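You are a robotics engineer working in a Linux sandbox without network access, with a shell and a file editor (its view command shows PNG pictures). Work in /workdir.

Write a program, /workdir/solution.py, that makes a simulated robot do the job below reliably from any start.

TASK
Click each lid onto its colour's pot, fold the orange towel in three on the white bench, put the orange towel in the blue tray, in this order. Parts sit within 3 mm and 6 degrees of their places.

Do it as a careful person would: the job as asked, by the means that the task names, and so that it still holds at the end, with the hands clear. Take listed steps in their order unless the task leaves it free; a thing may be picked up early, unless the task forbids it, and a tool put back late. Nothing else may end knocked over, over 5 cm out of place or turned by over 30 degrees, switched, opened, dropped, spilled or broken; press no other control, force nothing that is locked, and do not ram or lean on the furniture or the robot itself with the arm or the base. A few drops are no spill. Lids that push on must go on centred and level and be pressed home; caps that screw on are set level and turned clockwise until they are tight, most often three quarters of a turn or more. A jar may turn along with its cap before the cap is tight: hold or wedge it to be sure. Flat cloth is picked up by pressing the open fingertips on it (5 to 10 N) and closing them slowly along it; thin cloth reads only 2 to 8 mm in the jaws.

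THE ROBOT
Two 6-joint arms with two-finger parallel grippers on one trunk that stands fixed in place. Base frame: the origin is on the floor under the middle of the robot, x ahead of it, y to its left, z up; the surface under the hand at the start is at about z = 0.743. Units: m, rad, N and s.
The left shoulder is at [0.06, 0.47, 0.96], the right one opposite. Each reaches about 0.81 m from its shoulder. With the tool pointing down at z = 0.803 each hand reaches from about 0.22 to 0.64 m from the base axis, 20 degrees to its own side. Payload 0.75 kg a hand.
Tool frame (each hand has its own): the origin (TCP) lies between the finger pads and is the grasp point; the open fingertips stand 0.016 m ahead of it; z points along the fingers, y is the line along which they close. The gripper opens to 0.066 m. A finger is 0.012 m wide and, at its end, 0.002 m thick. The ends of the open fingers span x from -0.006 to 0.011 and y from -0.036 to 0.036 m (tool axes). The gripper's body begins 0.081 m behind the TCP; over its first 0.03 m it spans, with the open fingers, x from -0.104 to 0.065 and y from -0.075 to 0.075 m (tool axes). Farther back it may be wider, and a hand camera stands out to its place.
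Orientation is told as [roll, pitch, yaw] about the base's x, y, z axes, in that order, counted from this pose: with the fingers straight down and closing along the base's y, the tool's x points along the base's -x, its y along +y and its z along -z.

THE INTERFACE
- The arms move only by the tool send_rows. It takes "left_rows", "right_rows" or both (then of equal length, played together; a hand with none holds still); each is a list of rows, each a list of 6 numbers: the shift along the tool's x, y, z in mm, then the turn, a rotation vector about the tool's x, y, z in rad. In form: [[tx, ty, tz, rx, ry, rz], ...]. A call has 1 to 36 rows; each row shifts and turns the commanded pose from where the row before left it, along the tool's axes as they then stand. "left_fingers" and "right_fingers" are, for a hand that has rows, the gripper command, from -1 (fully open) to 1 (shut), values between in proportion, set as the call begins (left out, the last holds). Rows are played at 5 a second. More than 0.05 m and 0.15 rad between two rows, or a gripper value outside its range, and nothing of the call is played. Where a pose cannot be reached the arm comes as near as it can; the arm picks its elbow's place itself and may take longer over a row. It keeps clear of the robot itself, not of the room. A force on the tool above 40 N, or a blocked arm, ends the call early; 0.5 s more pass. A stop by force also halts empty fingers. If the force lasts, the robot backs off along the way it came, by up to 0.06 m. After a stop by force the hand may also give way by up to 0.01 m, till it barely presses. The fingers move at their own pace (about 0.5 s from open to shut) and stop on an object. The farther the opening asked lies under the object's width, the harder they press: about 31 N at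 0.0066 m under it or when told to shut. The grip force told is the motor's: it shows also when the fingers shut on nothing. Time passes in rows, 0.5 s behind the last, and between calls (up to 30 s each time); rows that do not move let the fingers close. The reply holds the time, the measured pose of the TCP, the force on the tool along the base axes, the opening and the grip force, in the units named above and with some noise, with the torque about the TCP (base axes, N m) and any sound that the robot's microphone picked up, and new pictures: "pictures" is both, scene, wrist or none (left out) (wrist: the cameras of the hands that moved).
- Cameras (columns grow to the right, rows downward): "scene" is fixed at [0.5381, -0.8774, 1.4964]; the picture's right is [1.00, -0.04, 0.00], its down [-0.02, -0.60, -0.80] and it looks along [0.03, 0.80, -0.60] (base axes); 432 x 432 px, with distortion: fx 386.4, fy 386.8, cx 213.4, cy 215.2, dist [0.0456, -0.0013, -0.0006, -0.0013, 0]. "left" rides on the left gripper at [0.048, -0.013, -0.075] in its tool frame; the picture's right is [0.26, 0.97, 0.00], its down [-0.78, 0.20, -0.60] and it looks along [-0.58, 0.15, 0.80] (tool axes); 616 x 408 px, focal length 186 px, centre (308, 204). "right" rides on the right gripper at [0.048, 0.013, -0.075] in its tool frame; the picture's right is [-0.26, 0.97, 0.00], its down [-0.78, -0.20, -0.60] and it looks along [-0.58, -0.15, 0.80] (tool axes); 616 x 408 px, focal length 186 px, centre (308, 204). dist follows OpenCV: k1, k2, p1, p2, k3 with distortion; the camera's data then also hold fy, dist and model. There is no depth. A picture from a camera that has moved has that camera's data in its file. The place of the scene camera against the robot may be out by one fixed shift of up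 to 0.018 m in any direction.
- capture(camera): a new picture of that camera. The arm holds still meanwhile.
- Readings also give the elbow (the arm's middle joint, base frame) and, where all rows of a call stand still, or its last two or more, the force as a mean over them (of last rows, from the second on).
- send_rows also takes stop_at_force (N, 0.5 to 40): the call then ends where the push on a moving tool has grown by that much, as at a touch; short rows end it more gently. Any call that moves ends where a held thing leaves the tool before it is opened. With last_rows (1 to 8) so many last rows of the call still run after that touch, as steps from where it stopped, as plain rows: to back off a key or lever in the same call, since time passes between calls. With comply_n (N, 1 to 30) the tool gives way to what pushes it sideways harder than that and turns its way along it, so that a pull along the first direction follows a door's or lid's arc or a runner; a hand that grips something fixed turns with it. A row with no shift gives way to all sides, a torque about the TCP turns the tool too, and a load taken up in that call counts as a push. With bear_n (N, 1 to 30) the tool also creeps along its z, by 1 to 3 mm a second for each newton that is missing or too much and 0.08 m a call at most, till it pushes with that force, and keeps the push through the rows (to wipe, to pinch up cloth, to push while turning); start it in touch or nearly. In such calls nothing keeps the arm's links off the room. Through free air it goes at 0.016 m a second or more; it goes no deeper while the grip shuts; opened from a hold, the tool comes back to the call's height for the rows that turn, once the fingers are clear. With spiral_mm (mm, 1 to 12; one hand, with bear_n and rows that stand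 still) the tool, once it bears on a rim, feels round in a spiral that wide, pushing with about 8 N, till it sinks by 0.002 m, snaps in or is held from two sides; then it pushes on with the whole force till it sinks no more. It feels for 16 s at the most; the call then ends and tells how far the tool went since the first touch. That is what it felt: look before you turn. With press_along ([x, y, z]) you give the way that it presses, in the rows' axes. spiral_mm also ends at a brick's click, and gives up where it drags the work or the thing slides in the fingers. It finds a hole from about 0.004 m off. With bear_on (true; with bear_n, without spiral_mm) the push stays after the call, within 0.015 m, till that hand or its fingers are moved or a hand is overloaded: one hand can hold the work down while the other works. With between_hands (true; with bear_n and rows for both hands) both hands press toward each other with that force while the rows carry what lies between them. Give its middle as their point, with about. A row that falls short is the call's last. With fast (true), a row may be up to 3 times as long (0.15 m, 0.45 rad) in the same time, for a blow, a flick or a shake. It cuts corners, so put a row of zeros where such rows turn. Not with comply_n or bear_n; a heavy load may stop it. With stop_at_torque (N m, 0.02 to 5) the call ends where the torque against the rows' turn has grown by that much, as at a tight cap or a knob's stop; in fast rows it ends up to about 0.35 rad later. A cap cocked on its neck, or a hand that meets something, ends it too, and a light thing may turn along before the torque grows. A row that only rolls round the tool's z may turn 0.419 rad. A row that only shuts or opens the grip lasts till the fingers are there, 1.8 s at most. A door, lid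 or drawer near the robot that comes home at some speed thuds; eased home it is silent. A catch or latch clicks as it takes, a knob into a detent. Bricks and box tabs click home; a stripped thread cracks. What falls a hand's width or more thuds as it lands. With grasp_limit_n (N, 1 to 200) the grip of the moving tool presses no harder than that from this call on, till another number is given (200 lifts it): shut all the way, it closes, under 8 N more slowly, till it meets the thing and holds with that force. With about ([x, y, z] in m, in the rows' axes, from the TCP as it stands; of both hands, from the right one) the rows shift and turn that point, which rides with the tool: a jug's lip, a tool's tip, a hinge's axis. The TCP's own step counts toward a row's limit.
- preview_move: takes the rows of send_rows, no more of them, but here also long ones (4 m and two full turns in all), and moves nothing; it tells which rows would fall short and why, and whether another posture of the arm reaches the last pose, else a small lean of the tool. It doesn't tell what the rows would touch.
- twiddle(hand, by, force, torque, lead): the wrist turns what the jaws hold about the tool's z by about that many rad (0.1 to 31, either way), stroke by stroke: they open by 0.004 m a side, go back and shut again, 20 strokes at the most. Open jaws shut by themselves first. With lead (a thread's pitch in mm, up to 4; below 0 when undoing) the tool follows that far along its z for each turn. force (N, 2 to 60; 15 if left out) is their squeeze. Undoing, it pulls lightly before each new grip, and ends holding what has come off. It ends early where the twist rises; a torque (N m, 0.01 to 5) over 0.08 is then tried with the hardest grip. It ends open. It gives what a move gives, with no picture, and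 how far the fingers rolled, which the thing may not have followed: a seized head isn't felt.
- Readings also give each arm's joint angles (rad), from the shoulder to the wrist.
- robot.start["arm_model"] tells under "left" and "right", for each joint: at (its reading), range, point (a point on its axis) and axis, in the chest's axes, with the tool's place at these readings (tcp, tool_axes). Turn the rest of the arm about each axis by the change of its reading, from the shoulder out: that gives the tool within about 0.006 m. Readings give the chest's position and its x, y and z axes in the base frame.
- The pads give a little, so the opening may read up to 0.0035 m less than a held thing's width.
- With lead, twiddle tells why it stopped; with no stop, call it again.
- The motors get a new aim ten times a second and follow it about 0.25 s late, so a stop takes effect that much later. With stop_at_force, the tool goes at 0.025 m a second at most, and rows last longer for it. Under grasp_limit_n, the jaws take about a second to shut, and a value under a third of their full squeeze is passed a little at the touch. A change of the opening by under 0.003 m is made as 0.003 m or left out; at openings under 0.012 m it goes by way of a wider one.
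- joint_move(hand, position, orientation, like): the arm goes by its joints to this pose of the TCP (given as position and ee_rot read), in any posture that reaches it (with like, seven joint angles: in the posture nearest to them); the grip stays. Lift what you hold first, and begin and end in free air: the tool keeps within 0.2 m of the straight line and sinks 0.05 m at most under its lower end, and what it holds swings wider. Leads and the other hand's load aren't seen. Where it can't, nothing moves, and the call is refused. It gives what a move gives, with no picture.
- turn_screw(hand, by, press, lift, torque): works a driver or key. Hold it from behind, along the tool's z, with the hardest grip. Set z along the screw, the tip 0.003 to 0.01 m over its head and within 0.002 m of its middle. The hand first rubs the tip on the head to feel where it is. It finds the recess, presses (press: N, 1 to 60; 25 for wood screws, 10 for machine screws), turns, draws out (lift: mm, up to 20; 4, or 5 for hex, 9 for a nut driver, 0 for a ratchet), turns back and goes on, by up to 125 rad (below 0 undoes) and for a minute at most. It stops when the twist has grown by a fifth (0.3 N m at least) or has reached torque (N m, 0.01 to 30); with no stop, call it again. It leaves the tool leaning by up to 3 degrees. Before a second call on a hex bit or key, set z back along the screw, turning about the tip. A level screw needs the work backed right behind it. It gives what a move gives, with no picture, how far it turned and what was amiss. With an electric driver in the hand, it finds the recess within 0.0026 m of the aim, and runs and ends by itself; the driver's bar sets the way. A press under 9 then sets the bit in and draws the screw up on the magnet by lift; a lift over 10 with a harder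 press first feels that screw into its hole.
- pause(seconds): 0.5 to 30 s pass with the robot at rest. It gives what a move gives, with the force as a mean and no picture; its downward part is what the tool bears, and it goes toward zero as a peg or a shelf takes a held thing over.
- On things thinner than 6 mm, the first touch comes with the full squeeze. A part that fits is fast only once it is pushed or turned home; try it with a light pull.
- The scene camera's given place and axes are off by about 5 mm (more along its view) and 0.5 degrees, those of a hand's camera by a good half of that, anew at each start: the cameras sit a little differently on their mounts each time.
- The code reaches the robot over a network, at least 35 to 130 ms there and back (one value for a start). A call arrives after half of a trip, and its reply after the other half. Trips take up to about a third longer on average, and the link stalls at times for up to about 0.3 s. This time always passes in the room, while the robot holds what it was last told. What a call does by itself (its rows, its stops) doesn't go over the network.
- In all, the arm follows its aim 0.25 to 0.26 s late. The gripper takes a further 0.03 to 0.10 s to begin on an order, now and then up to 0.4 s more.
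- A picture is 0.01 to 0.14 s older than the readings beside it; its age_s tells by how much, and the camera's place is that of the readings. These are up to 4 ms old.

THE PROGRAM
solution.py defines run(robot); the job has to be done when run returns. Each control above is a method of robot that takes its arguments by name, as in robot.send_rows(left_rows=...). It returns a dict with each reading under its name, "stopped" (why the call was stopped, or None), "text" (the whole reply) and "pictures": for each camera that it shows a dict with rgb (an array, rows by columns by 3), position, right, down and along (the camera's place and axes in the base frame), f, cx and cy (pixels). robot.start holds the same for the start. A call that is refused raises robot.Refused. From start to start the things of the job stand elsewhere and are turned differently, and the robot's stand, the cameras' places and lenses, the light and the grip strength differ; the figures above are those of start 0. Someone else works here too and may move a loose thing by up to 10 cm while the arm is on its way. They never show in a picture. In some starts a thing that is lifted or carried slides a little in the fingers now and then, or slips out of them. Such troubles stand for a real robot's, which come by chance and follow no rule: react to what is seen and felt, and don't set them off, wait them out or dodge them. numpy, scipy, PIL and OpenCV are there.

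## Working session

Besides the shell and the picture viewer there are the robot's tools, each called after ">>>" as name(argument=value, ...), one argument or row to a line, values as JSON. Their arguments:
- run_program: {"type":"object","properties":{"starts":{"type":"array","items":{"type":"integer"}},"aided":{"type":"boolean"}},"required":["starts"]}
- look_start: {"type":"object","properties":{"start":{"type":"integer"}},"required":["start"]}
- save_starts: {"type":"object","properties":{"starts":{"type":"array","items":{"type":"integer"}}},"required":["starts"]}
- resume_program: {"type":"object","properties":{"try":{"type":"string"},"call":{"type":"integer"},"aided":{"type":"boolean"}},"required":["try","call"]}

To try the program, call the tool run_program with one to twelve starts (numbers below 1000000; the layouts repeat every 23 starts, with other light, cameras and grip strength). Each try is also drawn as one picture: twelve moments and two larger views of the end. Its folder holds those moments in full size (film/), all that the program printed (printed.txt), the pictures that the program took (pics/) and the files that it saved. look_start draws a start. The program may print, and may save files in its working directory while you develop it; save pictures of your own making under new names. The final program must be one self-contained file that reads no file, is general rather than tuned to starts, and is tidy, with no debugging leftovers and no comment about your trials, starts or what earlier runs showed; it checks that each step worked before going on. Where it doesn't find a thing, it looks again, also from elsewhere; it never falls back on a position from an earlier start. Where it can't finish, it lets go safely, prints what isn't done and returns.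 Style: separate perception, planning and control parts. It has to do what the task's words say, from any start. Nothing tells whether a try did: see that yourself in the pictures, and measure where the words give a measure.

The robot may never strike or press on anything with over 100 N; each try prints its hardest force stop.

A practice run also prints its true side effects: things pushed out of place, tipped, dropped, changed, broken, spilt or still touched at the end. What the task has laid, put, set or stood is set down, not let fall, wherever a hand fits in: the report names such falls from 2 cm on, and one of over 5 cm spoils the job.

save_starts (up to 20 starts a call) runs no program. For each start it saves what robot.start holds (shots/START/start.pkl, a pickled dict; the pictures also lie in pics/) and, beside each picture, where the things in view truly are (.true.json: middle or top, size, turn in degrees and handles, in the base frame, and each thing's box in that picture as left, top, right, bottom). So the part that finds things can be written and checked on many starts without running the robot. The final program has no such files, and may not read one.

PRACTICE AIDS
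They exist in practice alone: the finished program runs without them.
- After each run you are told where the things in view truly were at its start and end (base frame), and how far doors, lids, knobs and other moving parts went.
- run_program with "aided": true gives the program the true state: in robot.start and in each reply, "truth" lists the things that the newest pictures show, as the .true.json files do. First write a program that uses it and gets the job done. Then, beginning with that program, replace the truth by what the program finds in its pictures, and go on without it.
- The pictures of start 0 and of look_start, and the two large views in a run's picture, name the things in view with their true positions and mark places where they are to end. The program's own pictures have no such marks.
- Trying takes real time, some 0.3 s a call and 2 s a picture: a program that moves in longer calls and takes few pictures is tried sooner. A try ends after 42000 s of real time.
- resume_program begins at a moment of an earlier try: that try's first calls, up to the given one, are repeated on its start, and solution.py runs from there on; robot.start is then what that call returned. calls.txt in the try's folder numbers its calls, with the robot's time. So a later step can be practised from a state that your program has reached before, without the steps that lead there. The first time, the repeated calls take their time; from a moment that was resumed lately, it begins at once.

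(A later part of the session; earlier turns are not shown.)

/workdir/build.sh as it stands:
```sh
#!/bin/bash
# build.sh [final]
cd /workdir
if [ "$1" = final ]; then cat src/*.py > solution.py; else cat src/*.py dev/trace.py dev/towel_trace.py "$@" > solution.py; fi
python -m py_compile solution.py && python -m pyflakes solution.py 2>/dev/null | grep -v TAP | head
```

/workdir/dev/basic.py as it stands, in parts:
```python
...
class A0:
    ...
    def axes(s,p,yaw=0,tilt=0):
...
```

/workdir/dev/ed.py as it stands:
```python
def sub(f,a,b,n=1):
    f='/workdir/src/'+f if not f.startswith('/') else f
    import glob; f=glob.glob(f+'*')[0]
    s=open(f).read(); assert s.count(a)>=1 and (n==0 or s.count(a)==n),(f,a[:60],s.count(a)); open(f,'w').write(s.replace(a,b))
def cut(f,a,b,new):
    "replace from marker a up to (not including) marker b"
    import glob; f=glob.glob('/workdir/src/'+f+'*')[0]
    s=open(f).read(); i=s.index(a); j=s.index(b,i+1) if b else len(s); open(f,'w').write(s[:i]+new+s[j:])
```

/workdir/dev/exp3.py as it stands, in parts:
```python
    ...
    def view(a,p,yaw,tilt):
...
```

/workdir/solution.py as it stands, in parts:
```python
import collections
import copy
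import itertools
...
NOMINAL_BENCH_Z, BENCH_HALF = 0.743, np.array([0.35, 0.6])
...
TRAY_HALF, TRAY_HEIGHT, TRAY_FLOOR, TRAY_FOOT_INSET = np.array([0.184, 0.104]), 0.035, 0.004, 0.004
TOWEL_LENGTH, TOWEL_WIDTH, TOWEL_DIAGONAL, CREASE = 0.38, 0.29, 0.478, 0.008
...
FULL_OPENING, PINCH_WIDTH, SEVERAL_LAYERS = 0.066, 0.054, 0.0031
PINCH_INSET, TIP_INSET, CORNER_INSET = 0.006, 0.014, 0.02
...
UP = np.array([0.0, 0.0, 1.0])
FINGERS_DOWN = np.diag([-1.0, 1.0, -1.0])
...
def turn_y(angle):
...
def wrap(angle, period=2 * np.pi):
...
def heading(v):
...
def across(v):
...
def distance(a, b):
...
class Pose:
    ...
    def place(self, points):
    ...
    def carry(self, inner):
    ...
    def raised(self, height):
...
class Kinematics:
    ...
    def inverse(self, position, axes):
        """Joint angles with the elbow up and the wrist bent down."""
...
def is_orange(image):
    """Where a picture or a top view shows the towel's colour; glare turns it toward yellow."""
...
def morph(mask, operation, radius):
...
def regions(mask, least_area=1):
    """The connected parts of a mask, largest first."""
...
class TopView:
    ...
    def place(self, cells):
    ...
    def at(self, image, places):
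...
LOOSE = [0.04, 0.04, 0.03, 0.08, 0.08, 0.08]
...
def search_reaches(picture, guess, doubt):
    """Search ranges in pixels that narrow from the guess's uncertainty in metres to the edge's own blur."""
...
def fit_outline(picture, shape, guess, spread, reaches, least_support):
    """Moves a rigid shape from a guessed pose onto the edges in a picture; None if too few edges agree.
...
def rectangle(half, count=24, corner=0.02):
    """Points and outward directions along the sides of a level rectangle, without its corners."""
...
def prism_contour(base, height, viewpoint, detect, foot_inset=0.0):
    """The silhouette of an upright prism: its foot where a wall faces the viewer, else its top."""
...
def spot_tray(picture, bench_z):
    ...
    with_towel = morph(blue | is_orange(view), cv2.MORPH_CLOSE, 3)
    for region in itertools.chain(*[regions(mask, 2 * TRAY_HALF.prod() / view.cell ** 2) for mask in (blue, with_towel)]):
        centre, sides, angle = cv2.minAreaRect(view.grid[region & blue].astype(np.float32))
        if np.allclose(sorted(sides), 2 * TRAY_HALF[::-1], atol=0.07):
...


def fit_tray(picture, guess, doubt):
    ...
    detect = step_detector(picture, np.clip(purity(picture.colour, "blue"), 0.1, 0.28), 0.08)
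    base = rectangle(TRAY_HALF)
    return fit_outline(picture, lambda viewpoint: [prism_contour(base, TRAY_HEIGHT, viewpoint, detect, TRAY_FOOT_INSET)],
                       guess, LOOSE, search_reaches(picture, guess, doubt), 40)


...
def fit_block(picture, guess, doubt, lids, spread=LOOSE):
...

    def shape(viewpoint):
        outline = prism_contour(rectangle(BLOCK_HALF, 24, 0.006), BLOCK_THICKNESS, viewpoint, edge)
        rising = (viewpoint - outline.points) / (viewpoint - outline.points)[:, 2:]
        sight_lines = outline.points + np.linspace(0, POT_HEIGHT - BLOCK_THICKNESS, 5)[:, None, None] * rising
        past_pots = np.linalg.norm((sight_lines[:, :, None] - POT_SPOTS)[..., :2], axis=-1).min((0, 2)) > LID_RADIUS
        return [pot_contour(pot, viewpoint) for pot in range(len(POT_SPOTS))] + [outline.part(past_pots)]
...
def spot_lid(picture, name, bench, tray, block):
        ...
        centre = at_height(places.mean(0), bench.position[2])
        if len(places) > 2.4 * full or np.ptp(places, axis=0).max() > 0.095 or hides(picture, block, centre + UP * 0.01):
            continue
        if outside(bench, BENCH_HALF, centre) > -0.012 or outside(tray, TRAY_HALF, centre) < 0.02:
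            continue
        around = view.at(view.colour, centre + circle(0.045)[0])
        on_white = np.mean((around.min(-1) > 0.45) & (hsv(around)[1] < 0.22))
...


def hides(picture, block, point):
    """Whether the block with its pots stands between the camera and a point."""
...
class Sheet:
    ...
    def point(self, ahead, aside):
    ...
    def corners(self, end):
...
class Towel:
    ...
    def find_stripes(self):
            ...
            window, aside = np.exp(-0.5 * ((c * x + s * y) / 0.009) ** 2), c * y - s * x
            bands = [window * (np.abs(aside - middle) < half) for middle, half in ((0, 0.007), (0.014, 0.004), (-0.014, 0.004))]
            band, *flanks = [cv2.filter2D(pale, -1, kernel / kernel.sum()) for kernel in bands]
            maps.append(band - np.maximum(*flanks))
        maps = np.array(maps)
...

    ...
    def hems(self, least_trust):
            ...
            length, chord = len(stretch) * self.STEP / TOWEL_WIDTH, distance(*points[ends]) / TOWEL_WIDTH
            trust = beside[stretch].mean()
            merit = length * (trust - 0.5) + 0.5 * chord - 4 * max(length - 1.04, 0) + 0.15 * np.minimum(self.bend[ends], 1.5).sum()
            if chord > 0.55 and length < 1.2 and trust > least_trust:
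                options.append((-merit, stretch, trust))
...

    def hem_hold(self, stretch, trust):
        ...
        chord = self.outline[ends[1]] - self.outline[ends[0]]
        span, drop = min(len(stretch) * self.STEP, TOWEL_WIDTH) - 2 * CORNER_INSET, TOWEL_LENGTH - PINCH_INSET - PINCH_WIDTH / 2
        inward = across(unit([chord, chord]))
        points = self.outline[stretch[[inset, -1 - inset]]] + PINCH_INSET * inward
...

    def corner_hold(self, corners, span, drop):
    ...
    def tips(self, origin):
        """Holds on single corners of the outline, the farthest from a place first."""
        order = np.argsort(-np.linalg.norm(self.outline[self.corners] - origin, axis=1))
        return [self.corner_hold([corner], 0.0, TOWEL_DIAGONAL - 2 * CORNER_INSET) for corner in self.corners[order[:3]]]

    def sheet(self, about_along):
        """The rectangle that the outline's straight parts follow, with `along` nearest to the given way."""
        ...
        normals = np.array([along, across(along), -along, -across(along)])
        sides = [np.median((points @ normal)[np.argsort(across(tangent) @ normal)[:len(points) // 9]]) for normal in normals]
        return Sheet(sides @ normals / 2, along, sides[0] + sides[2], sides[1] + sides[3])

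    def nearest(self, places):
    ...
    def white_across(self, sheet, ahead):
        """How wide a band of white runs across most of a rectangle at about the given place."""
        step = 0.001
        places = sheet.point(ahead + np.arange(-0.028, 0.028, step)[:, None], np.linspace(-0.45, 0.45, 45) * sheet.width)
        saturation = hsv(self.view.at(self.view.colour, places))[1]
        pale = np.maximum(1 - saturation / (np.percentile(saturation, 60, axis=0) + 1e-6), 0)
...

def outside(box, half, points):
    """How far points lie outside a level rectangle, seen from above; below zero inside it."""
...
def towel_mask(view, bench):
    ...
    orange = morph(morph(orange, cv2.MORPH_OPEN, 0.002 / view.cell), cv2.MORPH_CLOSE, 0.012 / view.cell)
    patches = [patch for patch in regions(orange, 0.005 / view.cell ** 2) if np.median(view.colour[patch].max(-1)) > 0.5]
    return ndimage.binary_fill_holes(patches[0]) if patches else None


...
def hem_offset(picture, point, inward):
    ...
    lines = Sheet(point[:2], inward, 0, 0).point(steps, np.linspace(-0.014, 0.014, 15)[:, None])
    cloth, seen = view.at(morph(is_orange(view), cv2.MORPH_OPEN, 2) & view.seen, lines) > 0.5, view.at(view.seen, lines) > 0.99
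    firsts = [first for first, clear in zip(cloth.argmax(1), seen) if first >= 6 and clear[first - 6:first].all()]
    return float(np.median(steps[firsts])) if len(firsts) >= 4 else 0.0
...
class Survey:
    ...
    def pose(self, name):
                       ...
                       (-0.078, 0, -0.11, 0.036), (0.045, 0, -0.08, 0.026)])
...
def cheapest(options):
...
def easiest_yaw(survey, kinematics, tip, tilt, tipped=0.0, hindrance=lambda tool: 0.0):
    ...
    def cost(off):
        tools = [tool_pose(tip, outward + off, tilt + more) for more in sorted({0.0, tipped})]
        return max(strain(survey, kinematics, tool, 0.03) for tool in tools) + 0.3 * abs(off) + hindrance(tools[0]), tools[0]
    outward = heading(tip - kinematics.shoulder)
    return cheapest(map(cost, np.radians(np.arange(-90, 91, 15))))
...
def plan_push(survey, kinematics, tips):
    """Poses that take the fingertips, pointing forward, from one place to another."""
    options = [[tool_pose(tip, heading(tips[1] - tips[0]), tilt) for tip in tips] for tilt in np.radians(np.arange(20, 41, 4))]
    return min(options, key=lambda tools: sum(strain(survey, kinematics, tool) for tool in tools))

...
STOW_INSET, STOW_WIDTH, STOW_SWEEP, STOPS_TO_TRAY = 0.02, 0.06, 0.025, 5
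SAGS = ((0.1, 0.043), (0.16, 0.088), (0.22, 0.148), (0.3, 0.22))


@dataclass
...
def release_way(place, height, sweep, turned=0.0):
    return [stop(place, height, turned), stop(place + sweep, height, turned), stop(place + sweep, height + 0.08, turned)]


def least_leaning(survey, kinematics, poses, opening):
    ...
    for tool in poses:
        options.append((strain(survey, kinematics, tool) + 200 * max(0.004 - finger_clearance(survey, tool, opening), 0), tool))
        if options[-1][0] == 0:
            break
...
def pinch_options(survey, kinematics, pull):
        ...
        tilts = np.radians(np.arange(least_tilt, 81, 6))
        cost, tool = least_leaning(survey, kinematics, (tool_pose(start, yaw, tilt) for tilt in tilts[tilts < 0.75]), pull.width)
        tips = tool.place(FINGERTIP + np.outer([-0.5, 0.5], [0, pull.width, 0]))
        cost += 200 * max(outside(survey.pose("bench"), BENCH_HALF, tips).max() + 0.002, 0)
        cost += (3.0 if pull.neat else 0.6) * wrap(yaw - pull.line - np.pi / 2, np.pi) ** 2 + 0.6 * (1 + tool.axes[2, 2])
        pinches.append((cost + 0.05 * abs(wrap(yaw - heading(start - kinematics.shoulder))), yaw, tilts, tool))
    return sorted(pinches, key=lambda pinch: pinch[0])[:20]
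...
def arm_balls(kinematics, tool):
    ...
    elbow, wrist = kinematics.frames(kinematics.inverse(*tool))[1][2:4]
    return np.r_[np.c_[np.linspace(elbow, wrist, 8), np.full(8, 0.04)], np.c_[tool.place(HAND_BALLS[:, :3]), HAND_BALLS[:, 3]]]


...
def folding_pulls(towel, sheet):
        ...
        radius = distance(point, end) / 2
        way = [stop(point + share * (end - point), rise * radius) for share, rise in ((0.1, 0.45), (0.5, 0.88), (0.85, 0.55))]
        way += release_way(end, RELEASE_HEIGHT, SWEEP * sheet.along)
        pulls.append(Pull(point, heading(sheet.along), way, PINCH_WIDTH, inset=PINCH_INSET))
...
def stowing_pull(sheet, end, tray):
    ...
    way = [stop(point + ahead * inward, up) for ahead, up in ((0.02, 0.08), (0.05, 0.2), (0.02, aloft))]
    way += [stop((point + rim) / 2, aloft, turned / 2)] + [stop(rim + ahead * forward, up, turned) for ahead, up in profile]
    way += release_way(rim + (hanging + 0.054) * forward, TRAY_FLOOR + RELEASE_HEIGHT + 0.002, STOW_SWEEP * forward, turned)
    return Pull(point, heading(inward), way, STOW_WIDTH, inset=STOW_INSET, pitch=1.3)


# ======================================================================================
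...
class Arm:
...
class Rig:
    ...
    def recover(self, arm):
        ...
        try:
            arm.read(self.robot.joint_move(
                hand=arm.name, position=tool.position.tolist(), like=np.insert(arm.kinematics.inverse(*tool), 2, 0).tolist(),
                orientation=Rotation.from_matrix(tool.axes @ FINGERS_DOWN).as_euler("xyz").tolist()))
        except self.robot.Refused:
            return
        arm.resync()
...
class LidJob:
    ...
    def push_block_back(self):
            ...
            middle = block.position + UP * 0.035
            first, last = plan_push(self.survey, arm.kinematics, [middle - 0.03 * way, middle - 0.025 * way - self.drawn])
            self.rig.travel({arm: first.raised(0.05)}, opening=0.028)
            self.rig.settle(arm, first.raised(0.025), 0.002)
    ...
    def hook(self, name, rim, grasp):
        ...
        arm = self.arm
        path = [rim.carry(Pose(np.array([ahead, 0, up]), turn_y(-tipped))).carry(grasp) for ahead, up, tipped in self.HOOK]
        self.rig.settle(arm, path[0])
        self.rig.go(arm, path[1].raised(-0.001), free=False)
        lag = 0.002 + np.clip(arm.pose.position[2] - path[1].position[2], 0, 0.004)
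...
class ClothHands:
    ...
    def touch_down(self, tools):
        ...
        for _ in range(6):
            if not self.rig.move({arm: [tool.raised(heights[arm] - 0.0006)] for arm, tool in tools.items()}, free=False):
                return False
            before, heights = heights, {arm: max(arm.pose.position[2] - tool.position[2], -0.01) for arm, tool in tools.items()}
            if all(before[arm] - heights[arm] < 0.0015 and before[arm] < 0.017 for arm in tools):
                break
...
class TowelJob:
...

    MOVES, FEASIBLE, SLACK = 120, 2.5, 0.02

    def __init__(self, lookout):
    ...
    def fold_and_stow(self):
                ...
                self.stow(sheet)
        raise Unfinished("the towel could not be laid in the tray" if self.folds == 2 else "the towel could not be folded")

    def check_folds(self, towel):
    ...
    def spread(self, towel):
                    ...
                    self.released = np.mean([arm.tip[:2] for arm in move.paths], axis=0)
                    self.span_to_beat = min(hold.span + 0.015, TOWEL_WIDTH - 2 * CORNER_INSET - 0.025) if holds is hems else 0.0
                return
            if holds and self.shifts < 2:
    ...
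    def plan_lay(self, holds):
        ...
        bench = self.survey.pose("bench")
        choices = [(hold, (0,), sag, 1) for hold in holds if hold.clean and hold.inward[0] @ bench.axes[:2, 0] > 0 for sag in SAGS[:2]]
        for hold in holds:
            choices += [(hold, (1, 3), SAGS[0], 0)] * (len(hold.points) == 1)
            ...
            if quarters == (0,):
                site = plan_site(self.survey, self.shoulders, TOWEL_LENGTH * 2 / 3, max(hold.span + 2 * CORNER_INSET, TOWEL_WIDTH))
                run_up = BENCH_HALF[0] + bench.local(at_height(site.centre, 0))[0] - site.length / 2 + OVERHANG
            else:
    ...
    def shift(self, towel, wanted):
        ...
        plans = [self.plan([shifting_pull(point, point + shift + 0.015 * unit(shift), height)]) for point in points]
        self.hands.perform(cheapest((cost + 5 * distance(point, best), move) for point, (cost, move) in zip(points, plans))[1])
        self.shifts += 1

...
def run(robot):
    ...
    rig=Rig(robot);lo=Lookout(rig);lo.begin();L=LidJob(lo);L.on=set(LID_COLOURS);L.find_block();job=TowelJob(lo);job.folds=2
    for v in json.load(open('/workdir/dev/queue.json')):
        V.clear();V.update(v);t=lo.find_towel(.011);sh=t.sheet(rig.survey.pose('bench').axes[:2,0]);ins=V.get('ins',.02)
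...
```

```bash
cd /workdir/dev; cat > /tmp/tidy.py <<'EOF'
import sys; sys.path.insert(0,'/workdir/dev')
from ed import sub
sub('00_', 'import collections\nimport copy', '''"""Clicks five lids onto the pots of their colours, folds the orange towel in three and lays it in the blue tray.

The parts, in this order: geometry, perception (pictures to poses and outlines), planning (poses and outlines to
paths) and control (paths to robot calls, with a check after each step). Units are m, rad and N, in the base frame.
"""
import collections
import copy''')
sub('40_', '''    for region in itertools.chain(*[regions(mask, 2 * TRAY_HALF.prod() / view.cell ** 2) for mask in (blue, with_towel)]):
''', '''    least_area = 2 * TRAY_HALF.prod() / view.cell ** 2
    for region in regions(blue, least_area) + regions(with_towel, least_area):
''')
sub('40_', '''    base = rectangle(TRAY_HALF)
    return fit_outline(picture, lambda viewpoint: [prism_contour(base, TRAY_HEIGHT, viewpoint, detect, TRAY_FOOT_INSET)],
                       guess, LOOSE, search_reaches(picture, guess, doubt), 40)
''', '''
    def shape(viewpoint):
        return [prism_contour(rectangle(TRAY_HALF), TRAY_HEIGHT, viewpoint, detect, TRAY_FOOT_INSET)]
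    return fit_outline(picture, shape, guess, LOOSE, search_reaches(picture, guess, doubt), 40)
''')
sub('40_', '''        if len(places) > 2.4 * full or np.ptp(places, axis=0).max() > 0.095 or hides(picture, block, centre + UP * 0.01):
            continue
        if outside(bench, BENCH_HALF, centre) > -0.012 or outside(tray, TRAY_HALF, centre) < 0.02:
            continue
''', '''        too_large = len(places) > 2.4 * full or np.ptp(places, axis=0).max() > 0.095
        off_bench = outside(bench, BENCH_HALF, centre) > -0.012 or outside(tray, TRAY_HALF, centre) < 0.02
        if too_large or off_bench or hides(picture, block, centre + UP * 0.01):
            continue
''')
sub('43_', '''            bands = [window * (np.abs(aside - middle) < half) for middle, half in ((0, 0.007), (0.014, 0.004), (-0.014, 0.004))]
''', '''            bands = [window * (np.abs(aside - middle) < half)
                     for middle, half in ((0, 0.007), (0.014, 0.004), (-0.014, 0.004))]
''')
sub('43_', '''            trust = beside[stretch].mean()
            merit = length * (trust - 0.5) + 0.5 * chord - 4 * max(length - 1.04, 0) + 0.15 * np.minimum(self.bend[ends], 1.5).sum()
''', '''            trust, sharpness = beside[stretch].mean(), np.minimum(self.bend[ends], 1.5).sum()
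            merit = length * (trust - 0.5) + 0.5 * chord - 4 * max(length - 1.04, 0) + 0.15 * sharpness
''')
sub('43_', '''        span, drop = min(len(stretch) * self.STEP, TOWEL_WIDTH) - 2 * CORNER_INSET, TOWEL_LENGTH - PINCH_INSET - PINCH_WIDTH / 2
''', '''        span = min(len(stretch) * self.STEP, TOWEL_WIDTH) - 2 * CORNER_INSET
        drop = TOWEL_LENGTH - PINCH_INSET - PINCH_WIDTH / 2
''')
sub('43_', '''        return [self.corner_hold([corner], 0.0, TOWEL_DIAGONAL - 2 * CORNER_INSET) for corner in self.corners[order[:3]]]
''', '''        return [self.corner_hold([tip], 0.0, TOWEL_DIAGONAL - 2 * CORNER_INSET) for tip in self.corners[order[:3]]]
''')
sub('43_', '''        sides = [np.median((points @ normal)[np.argsort(across(tangent) @ normal)[:len(points) // 9]]) for normal in normals]
''', '''        sides = [np.median((points @ normal)[np.argsort(across(tangent) @ normal)[:len(points) // 9]])
                 for normal in normals]
''')
sub('43_', '''        step = 0.001
        places = sheet.point(ahead + np.arange(-0.028, 0.028, step)[:, None], np.linspace(-0.45, 0.45, 45) * sheet.width)
''', '''        step, aside = 0.001, np.linspace(-0.45, 0.45, 45) * sheet.width
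        places = sheet.point(ahead + np.arange(-0.028, 0.028, step)[:, None], aside)
''')
sub('43_', '''    patches = [patch for patch in regions(orange, 0.005 / view.cell ** 2) if np.median(view.colour[patch].max(-1)) > 0.5]
''', '''    patches = [patch for patch in regions(orange, 0.005 / view.cell ** 2)
               if np.median(view.colour[patch].max(-1)) > 0.5]
''')
sub('43_', '''    cloth, seen = view.at(morph(is_orange(view), cv2.MORPH_OPEN, 2) & view.seen, lines) > 0.5, view.at(view.seen, lines) > 0.99
''', '''    cloth = view.at(morph(is_orange(view), cv2.MORPH_OPEN, 2) & view.seen, lines) > 0.5
    seen = view.at(view.seen, lines) > 0.99
''')
sub('55_', '''        return max(strain(survey, kinematics, tool, 0.03) for tool in tools) + 0.3 * abs(off) + hindrance(tools[0]), tools[0]
''', '''        worst = max(strain(survey, kinematics, tool, 0.03) for tool in tools)
        return worst + 0.3 * abs(off) + hindrance(tools[0]), tools[0]
''')
sub('55_', '''    options = [[tool_pose(tip, heading(tips[1] - tips[0]), tilt) for tip in tips] for tilt in np.radians(np.arange(20, 41, 4))]
''', '''    yaw = heading(tips[1] - tips[0])
    options = [[tool_pose(tip, yaw, tilt) for tip in tips] for tilt in np.radians(np.arange(20, 41, 4))]
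''')
sub('57_', '''    return [stop(place, height, turned), stop(place + sweep, height, turned), stop(place + sweep, height + 0.08, turned)]
''', '''    swept = place + sweep
    return [stop(place, height, turned), stop(swept, height, turned), stop(swept, height + 0.08, turned)]
''')
sub('57_', '''        options.append((strain(survey, kinematics, tool) + 200 * max(0.004 - finger_clearance(survey, tool, opening), 0), tool))
''', '''        cramped = max(0.004 - finger_clearance(survey, tool, opening), 0)
        options.append((strain(survey, kinematics, tool) + 200 * cramped, tool))
''')
sub('57_', '''        cost, tool = least_leaning(survey, kinematics, (tool_pose(start, yaw, tilt) for tilt in tilts[tilts < 0.75]), pull.width)
''', '''        tools = (tool_pose(start, yaw, tilt) for tilt in tilts[tilts < 0.75])
        cost, tool = least_leaning(survey, kinematics, tools, pull.width)
''')
sub('57_', '''        cost += (3.0 if pull.neat else 0.6) * wrap(yaw - pull.line - np.pi / 2, np.pi) ** 2 + 0.6 * (1 + tool.axes[2, 2])
''', '''        skew = wrap(yaw - pull.line - np.pi / 2, np.pi)
        cost += (3.0 if pull.neat else 0.6) * skew ** 2 + 0.6 * (1 + tool.axes[2, 2])
''')
sub('57_', '''    return np.r_[np.c_[np.linspace(elbow, wrist, 8), np.full(8, 0.04)], np.c_[tool.place(HAND_BALLS[:, :3]), HAND_BALLS[:, 3]]]
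''', '''    forearm = np.c_[np.linspace(elbow, wrist, 8), np.full(8, 0.04)]
    return np.r_[forearm, np.c_[tool.place(HAND_BALLS[:, :3]), HAND_BALLS[:, 3]]]
''')
sub('57_', '''        way = [stop(point + share * (end - point), rise * radius) for share, rise in ((0.1, 0.45), (0.5, 0.88), (0.85, 0.55))]
''', '''        way = [stop(point + share * (end - point), rise * radius) for share, rise in FOLDING_ARC]
''')
sub('57_', '''SAGS = ((0.1, 0.043), (0.16, 0.088), (0.22, 0.148), (0.3, 0.22))
''', '''SAGS = ((0.1, 0.043), (0.16, 0.088), (0.22, 0.148), (0.3, 0.22))
FOLDING_ARC = ((0.1, 0.45), (0.5, 0.88), (0.85, 0.55))
''')
sub('57_', '''    way += [stop((point + rim) / 2, aloft, turned / 2)] + [stop(rim + ahead * forward, up, turned) for ahead, up in profile]
    way += release_way(rim + (hanging + 0.054) * forward, TRAY_FLOOR + RELEASE_HEIGHT + 0.002, STOW_SWEEP * forward, turned)
''', '''    way += [stop((point + rim) / 2, aloft, turned / 2)]
    way += [stop(rim + ahead * forward, up, turned) for ahead, up in profile]
    way += release_way(rim + (hanging + 0.054) * forward, TRAY_FLOOR + RELEASE_HEIGHT + 0.002, STOW_SWEEP * forward,
                       turned)
''')
sub('60_', '''        try:
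            arm.read(self.robot.joint_move(
                hand=arm.name, position=tool.position.tolist(), like=np.insert(arm.kinematics.inverse(*tool), 2, 0).tolist(),
                orientation=Rotation.from_matrix(tool.axes @ FINGERS_DOWN).as_euler("xyz").tolist()))
''', '''        orientation = Rotation.from_matrix(tool.axes @ FINGERS_DOWN).as_euler("xyz")
        posture = np.insert(arm.kinematics.inverse(*tool), 2, 0)
        try:
            arm.read(self.robot.joint_move(hand=arm.name, position=tool.position.tolist(),
                                           orientation=orientation.tolist(), like=posture.tolist()))
''')
sub('70_', '''            first, last = plan_push(self.survey, arm.kinematics, [middle - 0.03 * way, middle - 0.025 * way - self.drawn])
''', '''            tips = [middle - 0.03 * way, middle - 0.025 * way - self.drawn]
            first, last = plan_push(self.survey, arm.kinematics, tips)
''')
sub('70_', '''        path = [rim.carry(Pose(np.array([ahead, 0, up]), turn_y(-tipped))).carry(grasp) for ahead, up, tipped in self.HOOK]
''', '''        path = [rim.carry(Pose(np.array([ahead, 0, up]), turn_y(-tipped))).carry(grasp)
                for ahead, up, tipped in self.HOOK]
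''')
sub('75_', '''            if not self.rig.move({arm: [tool.raised(heights[arm] - 0.0006)] for arm, tool in tools.items()}, free=False):
                return False
            before, heights = heights, {arm: max(arm.pose.position[2] - tool.position[2], -0.01) for arm, tool in tools.items()}
''', '''            before, lower = heights, {arm: [tool.raised(heights[arm] - 0.0006)] for arm, tool in tools.items()}
            if not self.rig.move(lower, free=False):
                return False
            heights = {arm: max(arm.pose.position[2] - tool.position[2], -0.01) for arm, tool in tools.items()}
''')
sub('75_', '''        raise Unfinished("the towel could not be laid in the tray" if self.folds == 2 else "the towel could not be folded")
''', '''        raise Unfinished("the towel could not be " + ("laid in the tray" if self.folds == 2 else "folded"))
''')
sub('75_', '''                    self.span_to_beat = min(hold.span + 0.015, TOWEL_WIDTH - 2 * CORNER_INSET - 0.025) if holds is hems else 0.0
''', '''                    self.span_to_beat = min(hold.span + 0.015, self.FULL_SPAN) if holds is hems else 0.0
''')
sub('75_', '''    MOVES, FEASIBLE, SLACK = 120, 2.5, 0.02
''', '''    MOVES, FEASIBLE, SLACK = 170, 2.5, 0.02
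    FULL_SPAN = TOWEL_WIDTH - 2 * CORNER_INSET - 0.025
''')
sub('75_', '''        choices = [(hold, (0,), sag, 1) for hold in holds if hold.clean and hold.inward[0] @ bench.axes[:2, 0] > 0 for sag in SAGS[:2]]
''', '''        near_hems = [hold for hold in holds if hold.clean and hold.inward[0] @ bench.axes[:2, 0] > 0]
        choices = [(hold, (0,), sag, 1) for hold in near_hems for sag in SAGS[:2]]
''')
sub('75_', '''                site = plan_site(self.survey, self.shoulders, TOWEL_LENGTH * 2 / 3, max(hold.span + 2 * CORNER_INSET, TOWEL_WIDTH))
''', '''                width = max(hold.span + 2 * CORNER_INSET, TOWEL_WIDTH)
                site = plan_site(self.survey, self.shoulders, TOWEL_LENGTH * 2 / 3, width)
''')
sub('75_', '''        self.hands.perform(cheapest((cost + 5 * distance(point, best), move) for point, (cost, move) in zip(points, plans))[1])
''', '''        options = [(cost + 5 * distance(point, best), move) for point, (cost, move) in zip(points, plans)]
        self.hands.perform(cheapest(options)[1])
''')
EOF
python /tmp/tidy.py; cd ..; awk 'length>120{print FILENAME":"FNR": "$0}' src/*.py; ./build.sh final; wc solution.py
cat > /tmp/lint.py <<'EOF'
import ast,re,builtins,symtable
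src=open('/workdir/solution.py').read()
t=ast.parse(src)
names=[]
for n in ast.walk(t):
    if isinstance(n,(ast.FunctionDef,ast.ClassDef)): names.append(n.name)
for n in t.body:
    if isinstance(n,ast.Assign):
        for x in ast.walk(n.targets[0]):
            if isinstance(x,ast.Name): names.append(x.id)
    if isinstance(n,(ast.Import,ast.ImportFrom)):
        names+= [(a.asname or a.name) for a in n.names]
for n in set(names):
    if len(re.findall(r'\b'+n+r'\b',src))<2 and not n.startswith('__'): print('unused',n)
top=symtable.symtable(src,'s','exec'); glob={s.get_name() for s in top.get_symbols() if s.is_assigned() or s.is_imported() or s.is_namespace()}|set(dir(builtins))
def walk(tb):
    for s in tb.get_symbols():
        if s.is_global() and s.get_name() not in glob: print('undefined',s.get_name(),tb.get_name())
    for c in tb.get_children(): walk(c)
walk(top)
for f in ast.walk(t):
    if isinstance(f,ast.FunctionDef):
        st={x.id for x in ast.walk(f) if isinstance(x,ast.Name) and isinstance(x.ctx,ast.Store)}|{a.arg for a in f.args.args}
        ld={x.id for x in ast.walk(f) if isinstance(x,ast.Name) and isinstance(x.ctx,ast.Load)}
        for v in st-ld-{'_','self'}: print('unused local',f.name,v)
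EOF
python /tmp/lint.py; cat dev/smoke.py | head -40
```

```text
  2201  12333 110444 solution.py
unused turn_between
unused on_plane
TowelJob.MOVES=5
VARY={'x':1}
```

```bash
cd /workdir/dev; grep -l "turn_between\|on_plane" *.py; cat > /tmp/tidy2.py <<'EOF'
import sys; sys.path.insert(0,'/workdir/dev')
from ed import sub, cut
cut('10_','def turn_between','def wrap','')
cut('20_','    def rays(self','    def shows','')
EOF
grep -n "\.rays(" ../src/*.py; cat lib.py | head -30; grep -n "on_plane\|turn_between\|rays(" trace.py towel_trace.py tw.py
```

```text
blockgeo.py
../src/20_camera.py:53:        rays = self.rays(pixels)
import glob,pickle,json,sys
sys.path.insert(0,'/workdir/dev')
from mont import mont
for f in sorted(glob.glob('/workdir/src/*.py')): exec(compile(open(f).read(),f,'exec'))
np.set_printoptions(suppress=True,precision=3,linewidth=170)
def shot(s):
    d=pickle.load(open(f'/workdir/shots/{s}/start.pkl','rb'));T={}
    for cam in ['scene','left','right']:
        for t in json.load(open(f'/workdir/shots/{s}/pics/000_{cam}.true.json'))['things']: T.setdefault(t['name'],{}).update(t)
    return d,T
def bgr(c,g=200): return np.ascontiguousarray(np.clip(c[...,::-1]*g,0,255).astype(np.uint8))
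def load(d):
    o=[];f=open(d+'/data.pkl','rb')
    while 1:
        try:o.append(pickle.load(f))
        except EOFError:return o
def pic(e):
    P=Picture(e['pic'],e['pic']['white']);P.hidden=np.unpackbits(e['pic']['hidden']).reshape(P.hidden.shape).astype(np.float32);return P
def truth(e):
    T={}
    for t in e['truth'] or []: T.setdefault(t['name'],{}).update(t)
    return T
def draw(P,shape,f,im=None,col=(0,255,0),k=1):
    im=cv2.resize(bgr(P.colour),None,fx=k,fy=k,interpolation=cv2.INTER_CUBIC) if im is None else im
    for c in shape(f.local(P.position)):
        for p in (P.project(f.place(c.points))+.5)*k-.5:
            if abs(p).max()<5000: cv2.circle(im,tuple((p*16).round().astype(int).tolist()),14,col,-1,cv2.LINE_AA,4)
    return im
def crop(im,c,r):
    c=np.round(c).astype(int); im=cv2.copyMakeBorder(im,2000,2000,2000,2000,cv2.BORDER_CONSTANT); c=np.clip(c,-1000,2500)+2000
```

```bash
cd /workdir/dev; python /tmp/tidy2.py; cd ..; ./build.sh final; python /tmp/lint.py; sed -n 40,55p src/20_camera.py; cd dev; timeout 300 python t_stow.py 0 5 2>&1 | tail -5
```

```text
            r2 = x * x + y * y
            gain = 1 + r2 * (k1 + r2 * (k2 + r2 * k3))
            xy = np.stack([x * gain + 2 * p1 * x * y + p2 * (r2 + 2 * x * x),
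                           y * gain + 2 * p2 * x * y + p1 * (r2 + 2 * y * y)], -1)
        return xy * self.focal + self.centre

    def shows(self, pixels, border=1):
        size = np.array(self.rgb.shape[1::-1])
        return np.all((pixels >= border) & (pixels <= size - 1 - border), axis=-1)

    def sees(self, points):
        pixels = self.project(points)
        return self.shows(pixels, 5) & (sample(self.hidden, pixels) < 0.01)

    def hiding(self, mask):
        """The same picture with more of it counted as hidden."""
    [ 0.49 -0.01] gap 0.081 yaw 1 strain [0, 0, 0, 0, 0, 0, 0, 0, 0, 0, 0, 0, 0] fc [43, 71, 150, 252, 252, 242, 194, 179, 120, 67, 18, 3, 63]
    [(np.float64(0.1), 1, 24), (np.float64(0.3), 16, 18), (np.float64(0.9), 31, 18), (np.float64(1.0), -14, 36), (np.float64(1.9), 46, 18), (np.float64(3.3), 61, 18), (np.float64(5.2), 76, 18)]
5 [ 0.41 -0.35 -0.12] 0.17 r -1 tilt [0, 0, 11, 23, 11, 29, 23, 6, 0, 0, 0] tw [0, 0, 0, 0, 0, 0, 0, 0, 0, 0, 0]
    [ 0.47 -0.12] gap 0.111 yaw -7 strain [0, 0, 0, 0, 0, 0, 0, 0, 0, 0, 0, 0, 0] fc [73, 100, 158, 256, 263, 253, 206, 202, 125, 75, 21, 3, 64]
    [(np.float64(0.0), -7, 0), (np.float64(0.1), 173, 0), (np.float64(0.2), 8, 12), (np.float64(0.3), 8, 24), (np.float64(0.3), 158, 12), (np.float64(0.4), 158, 24), (np.float64(0.9), -37, 0)]
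```

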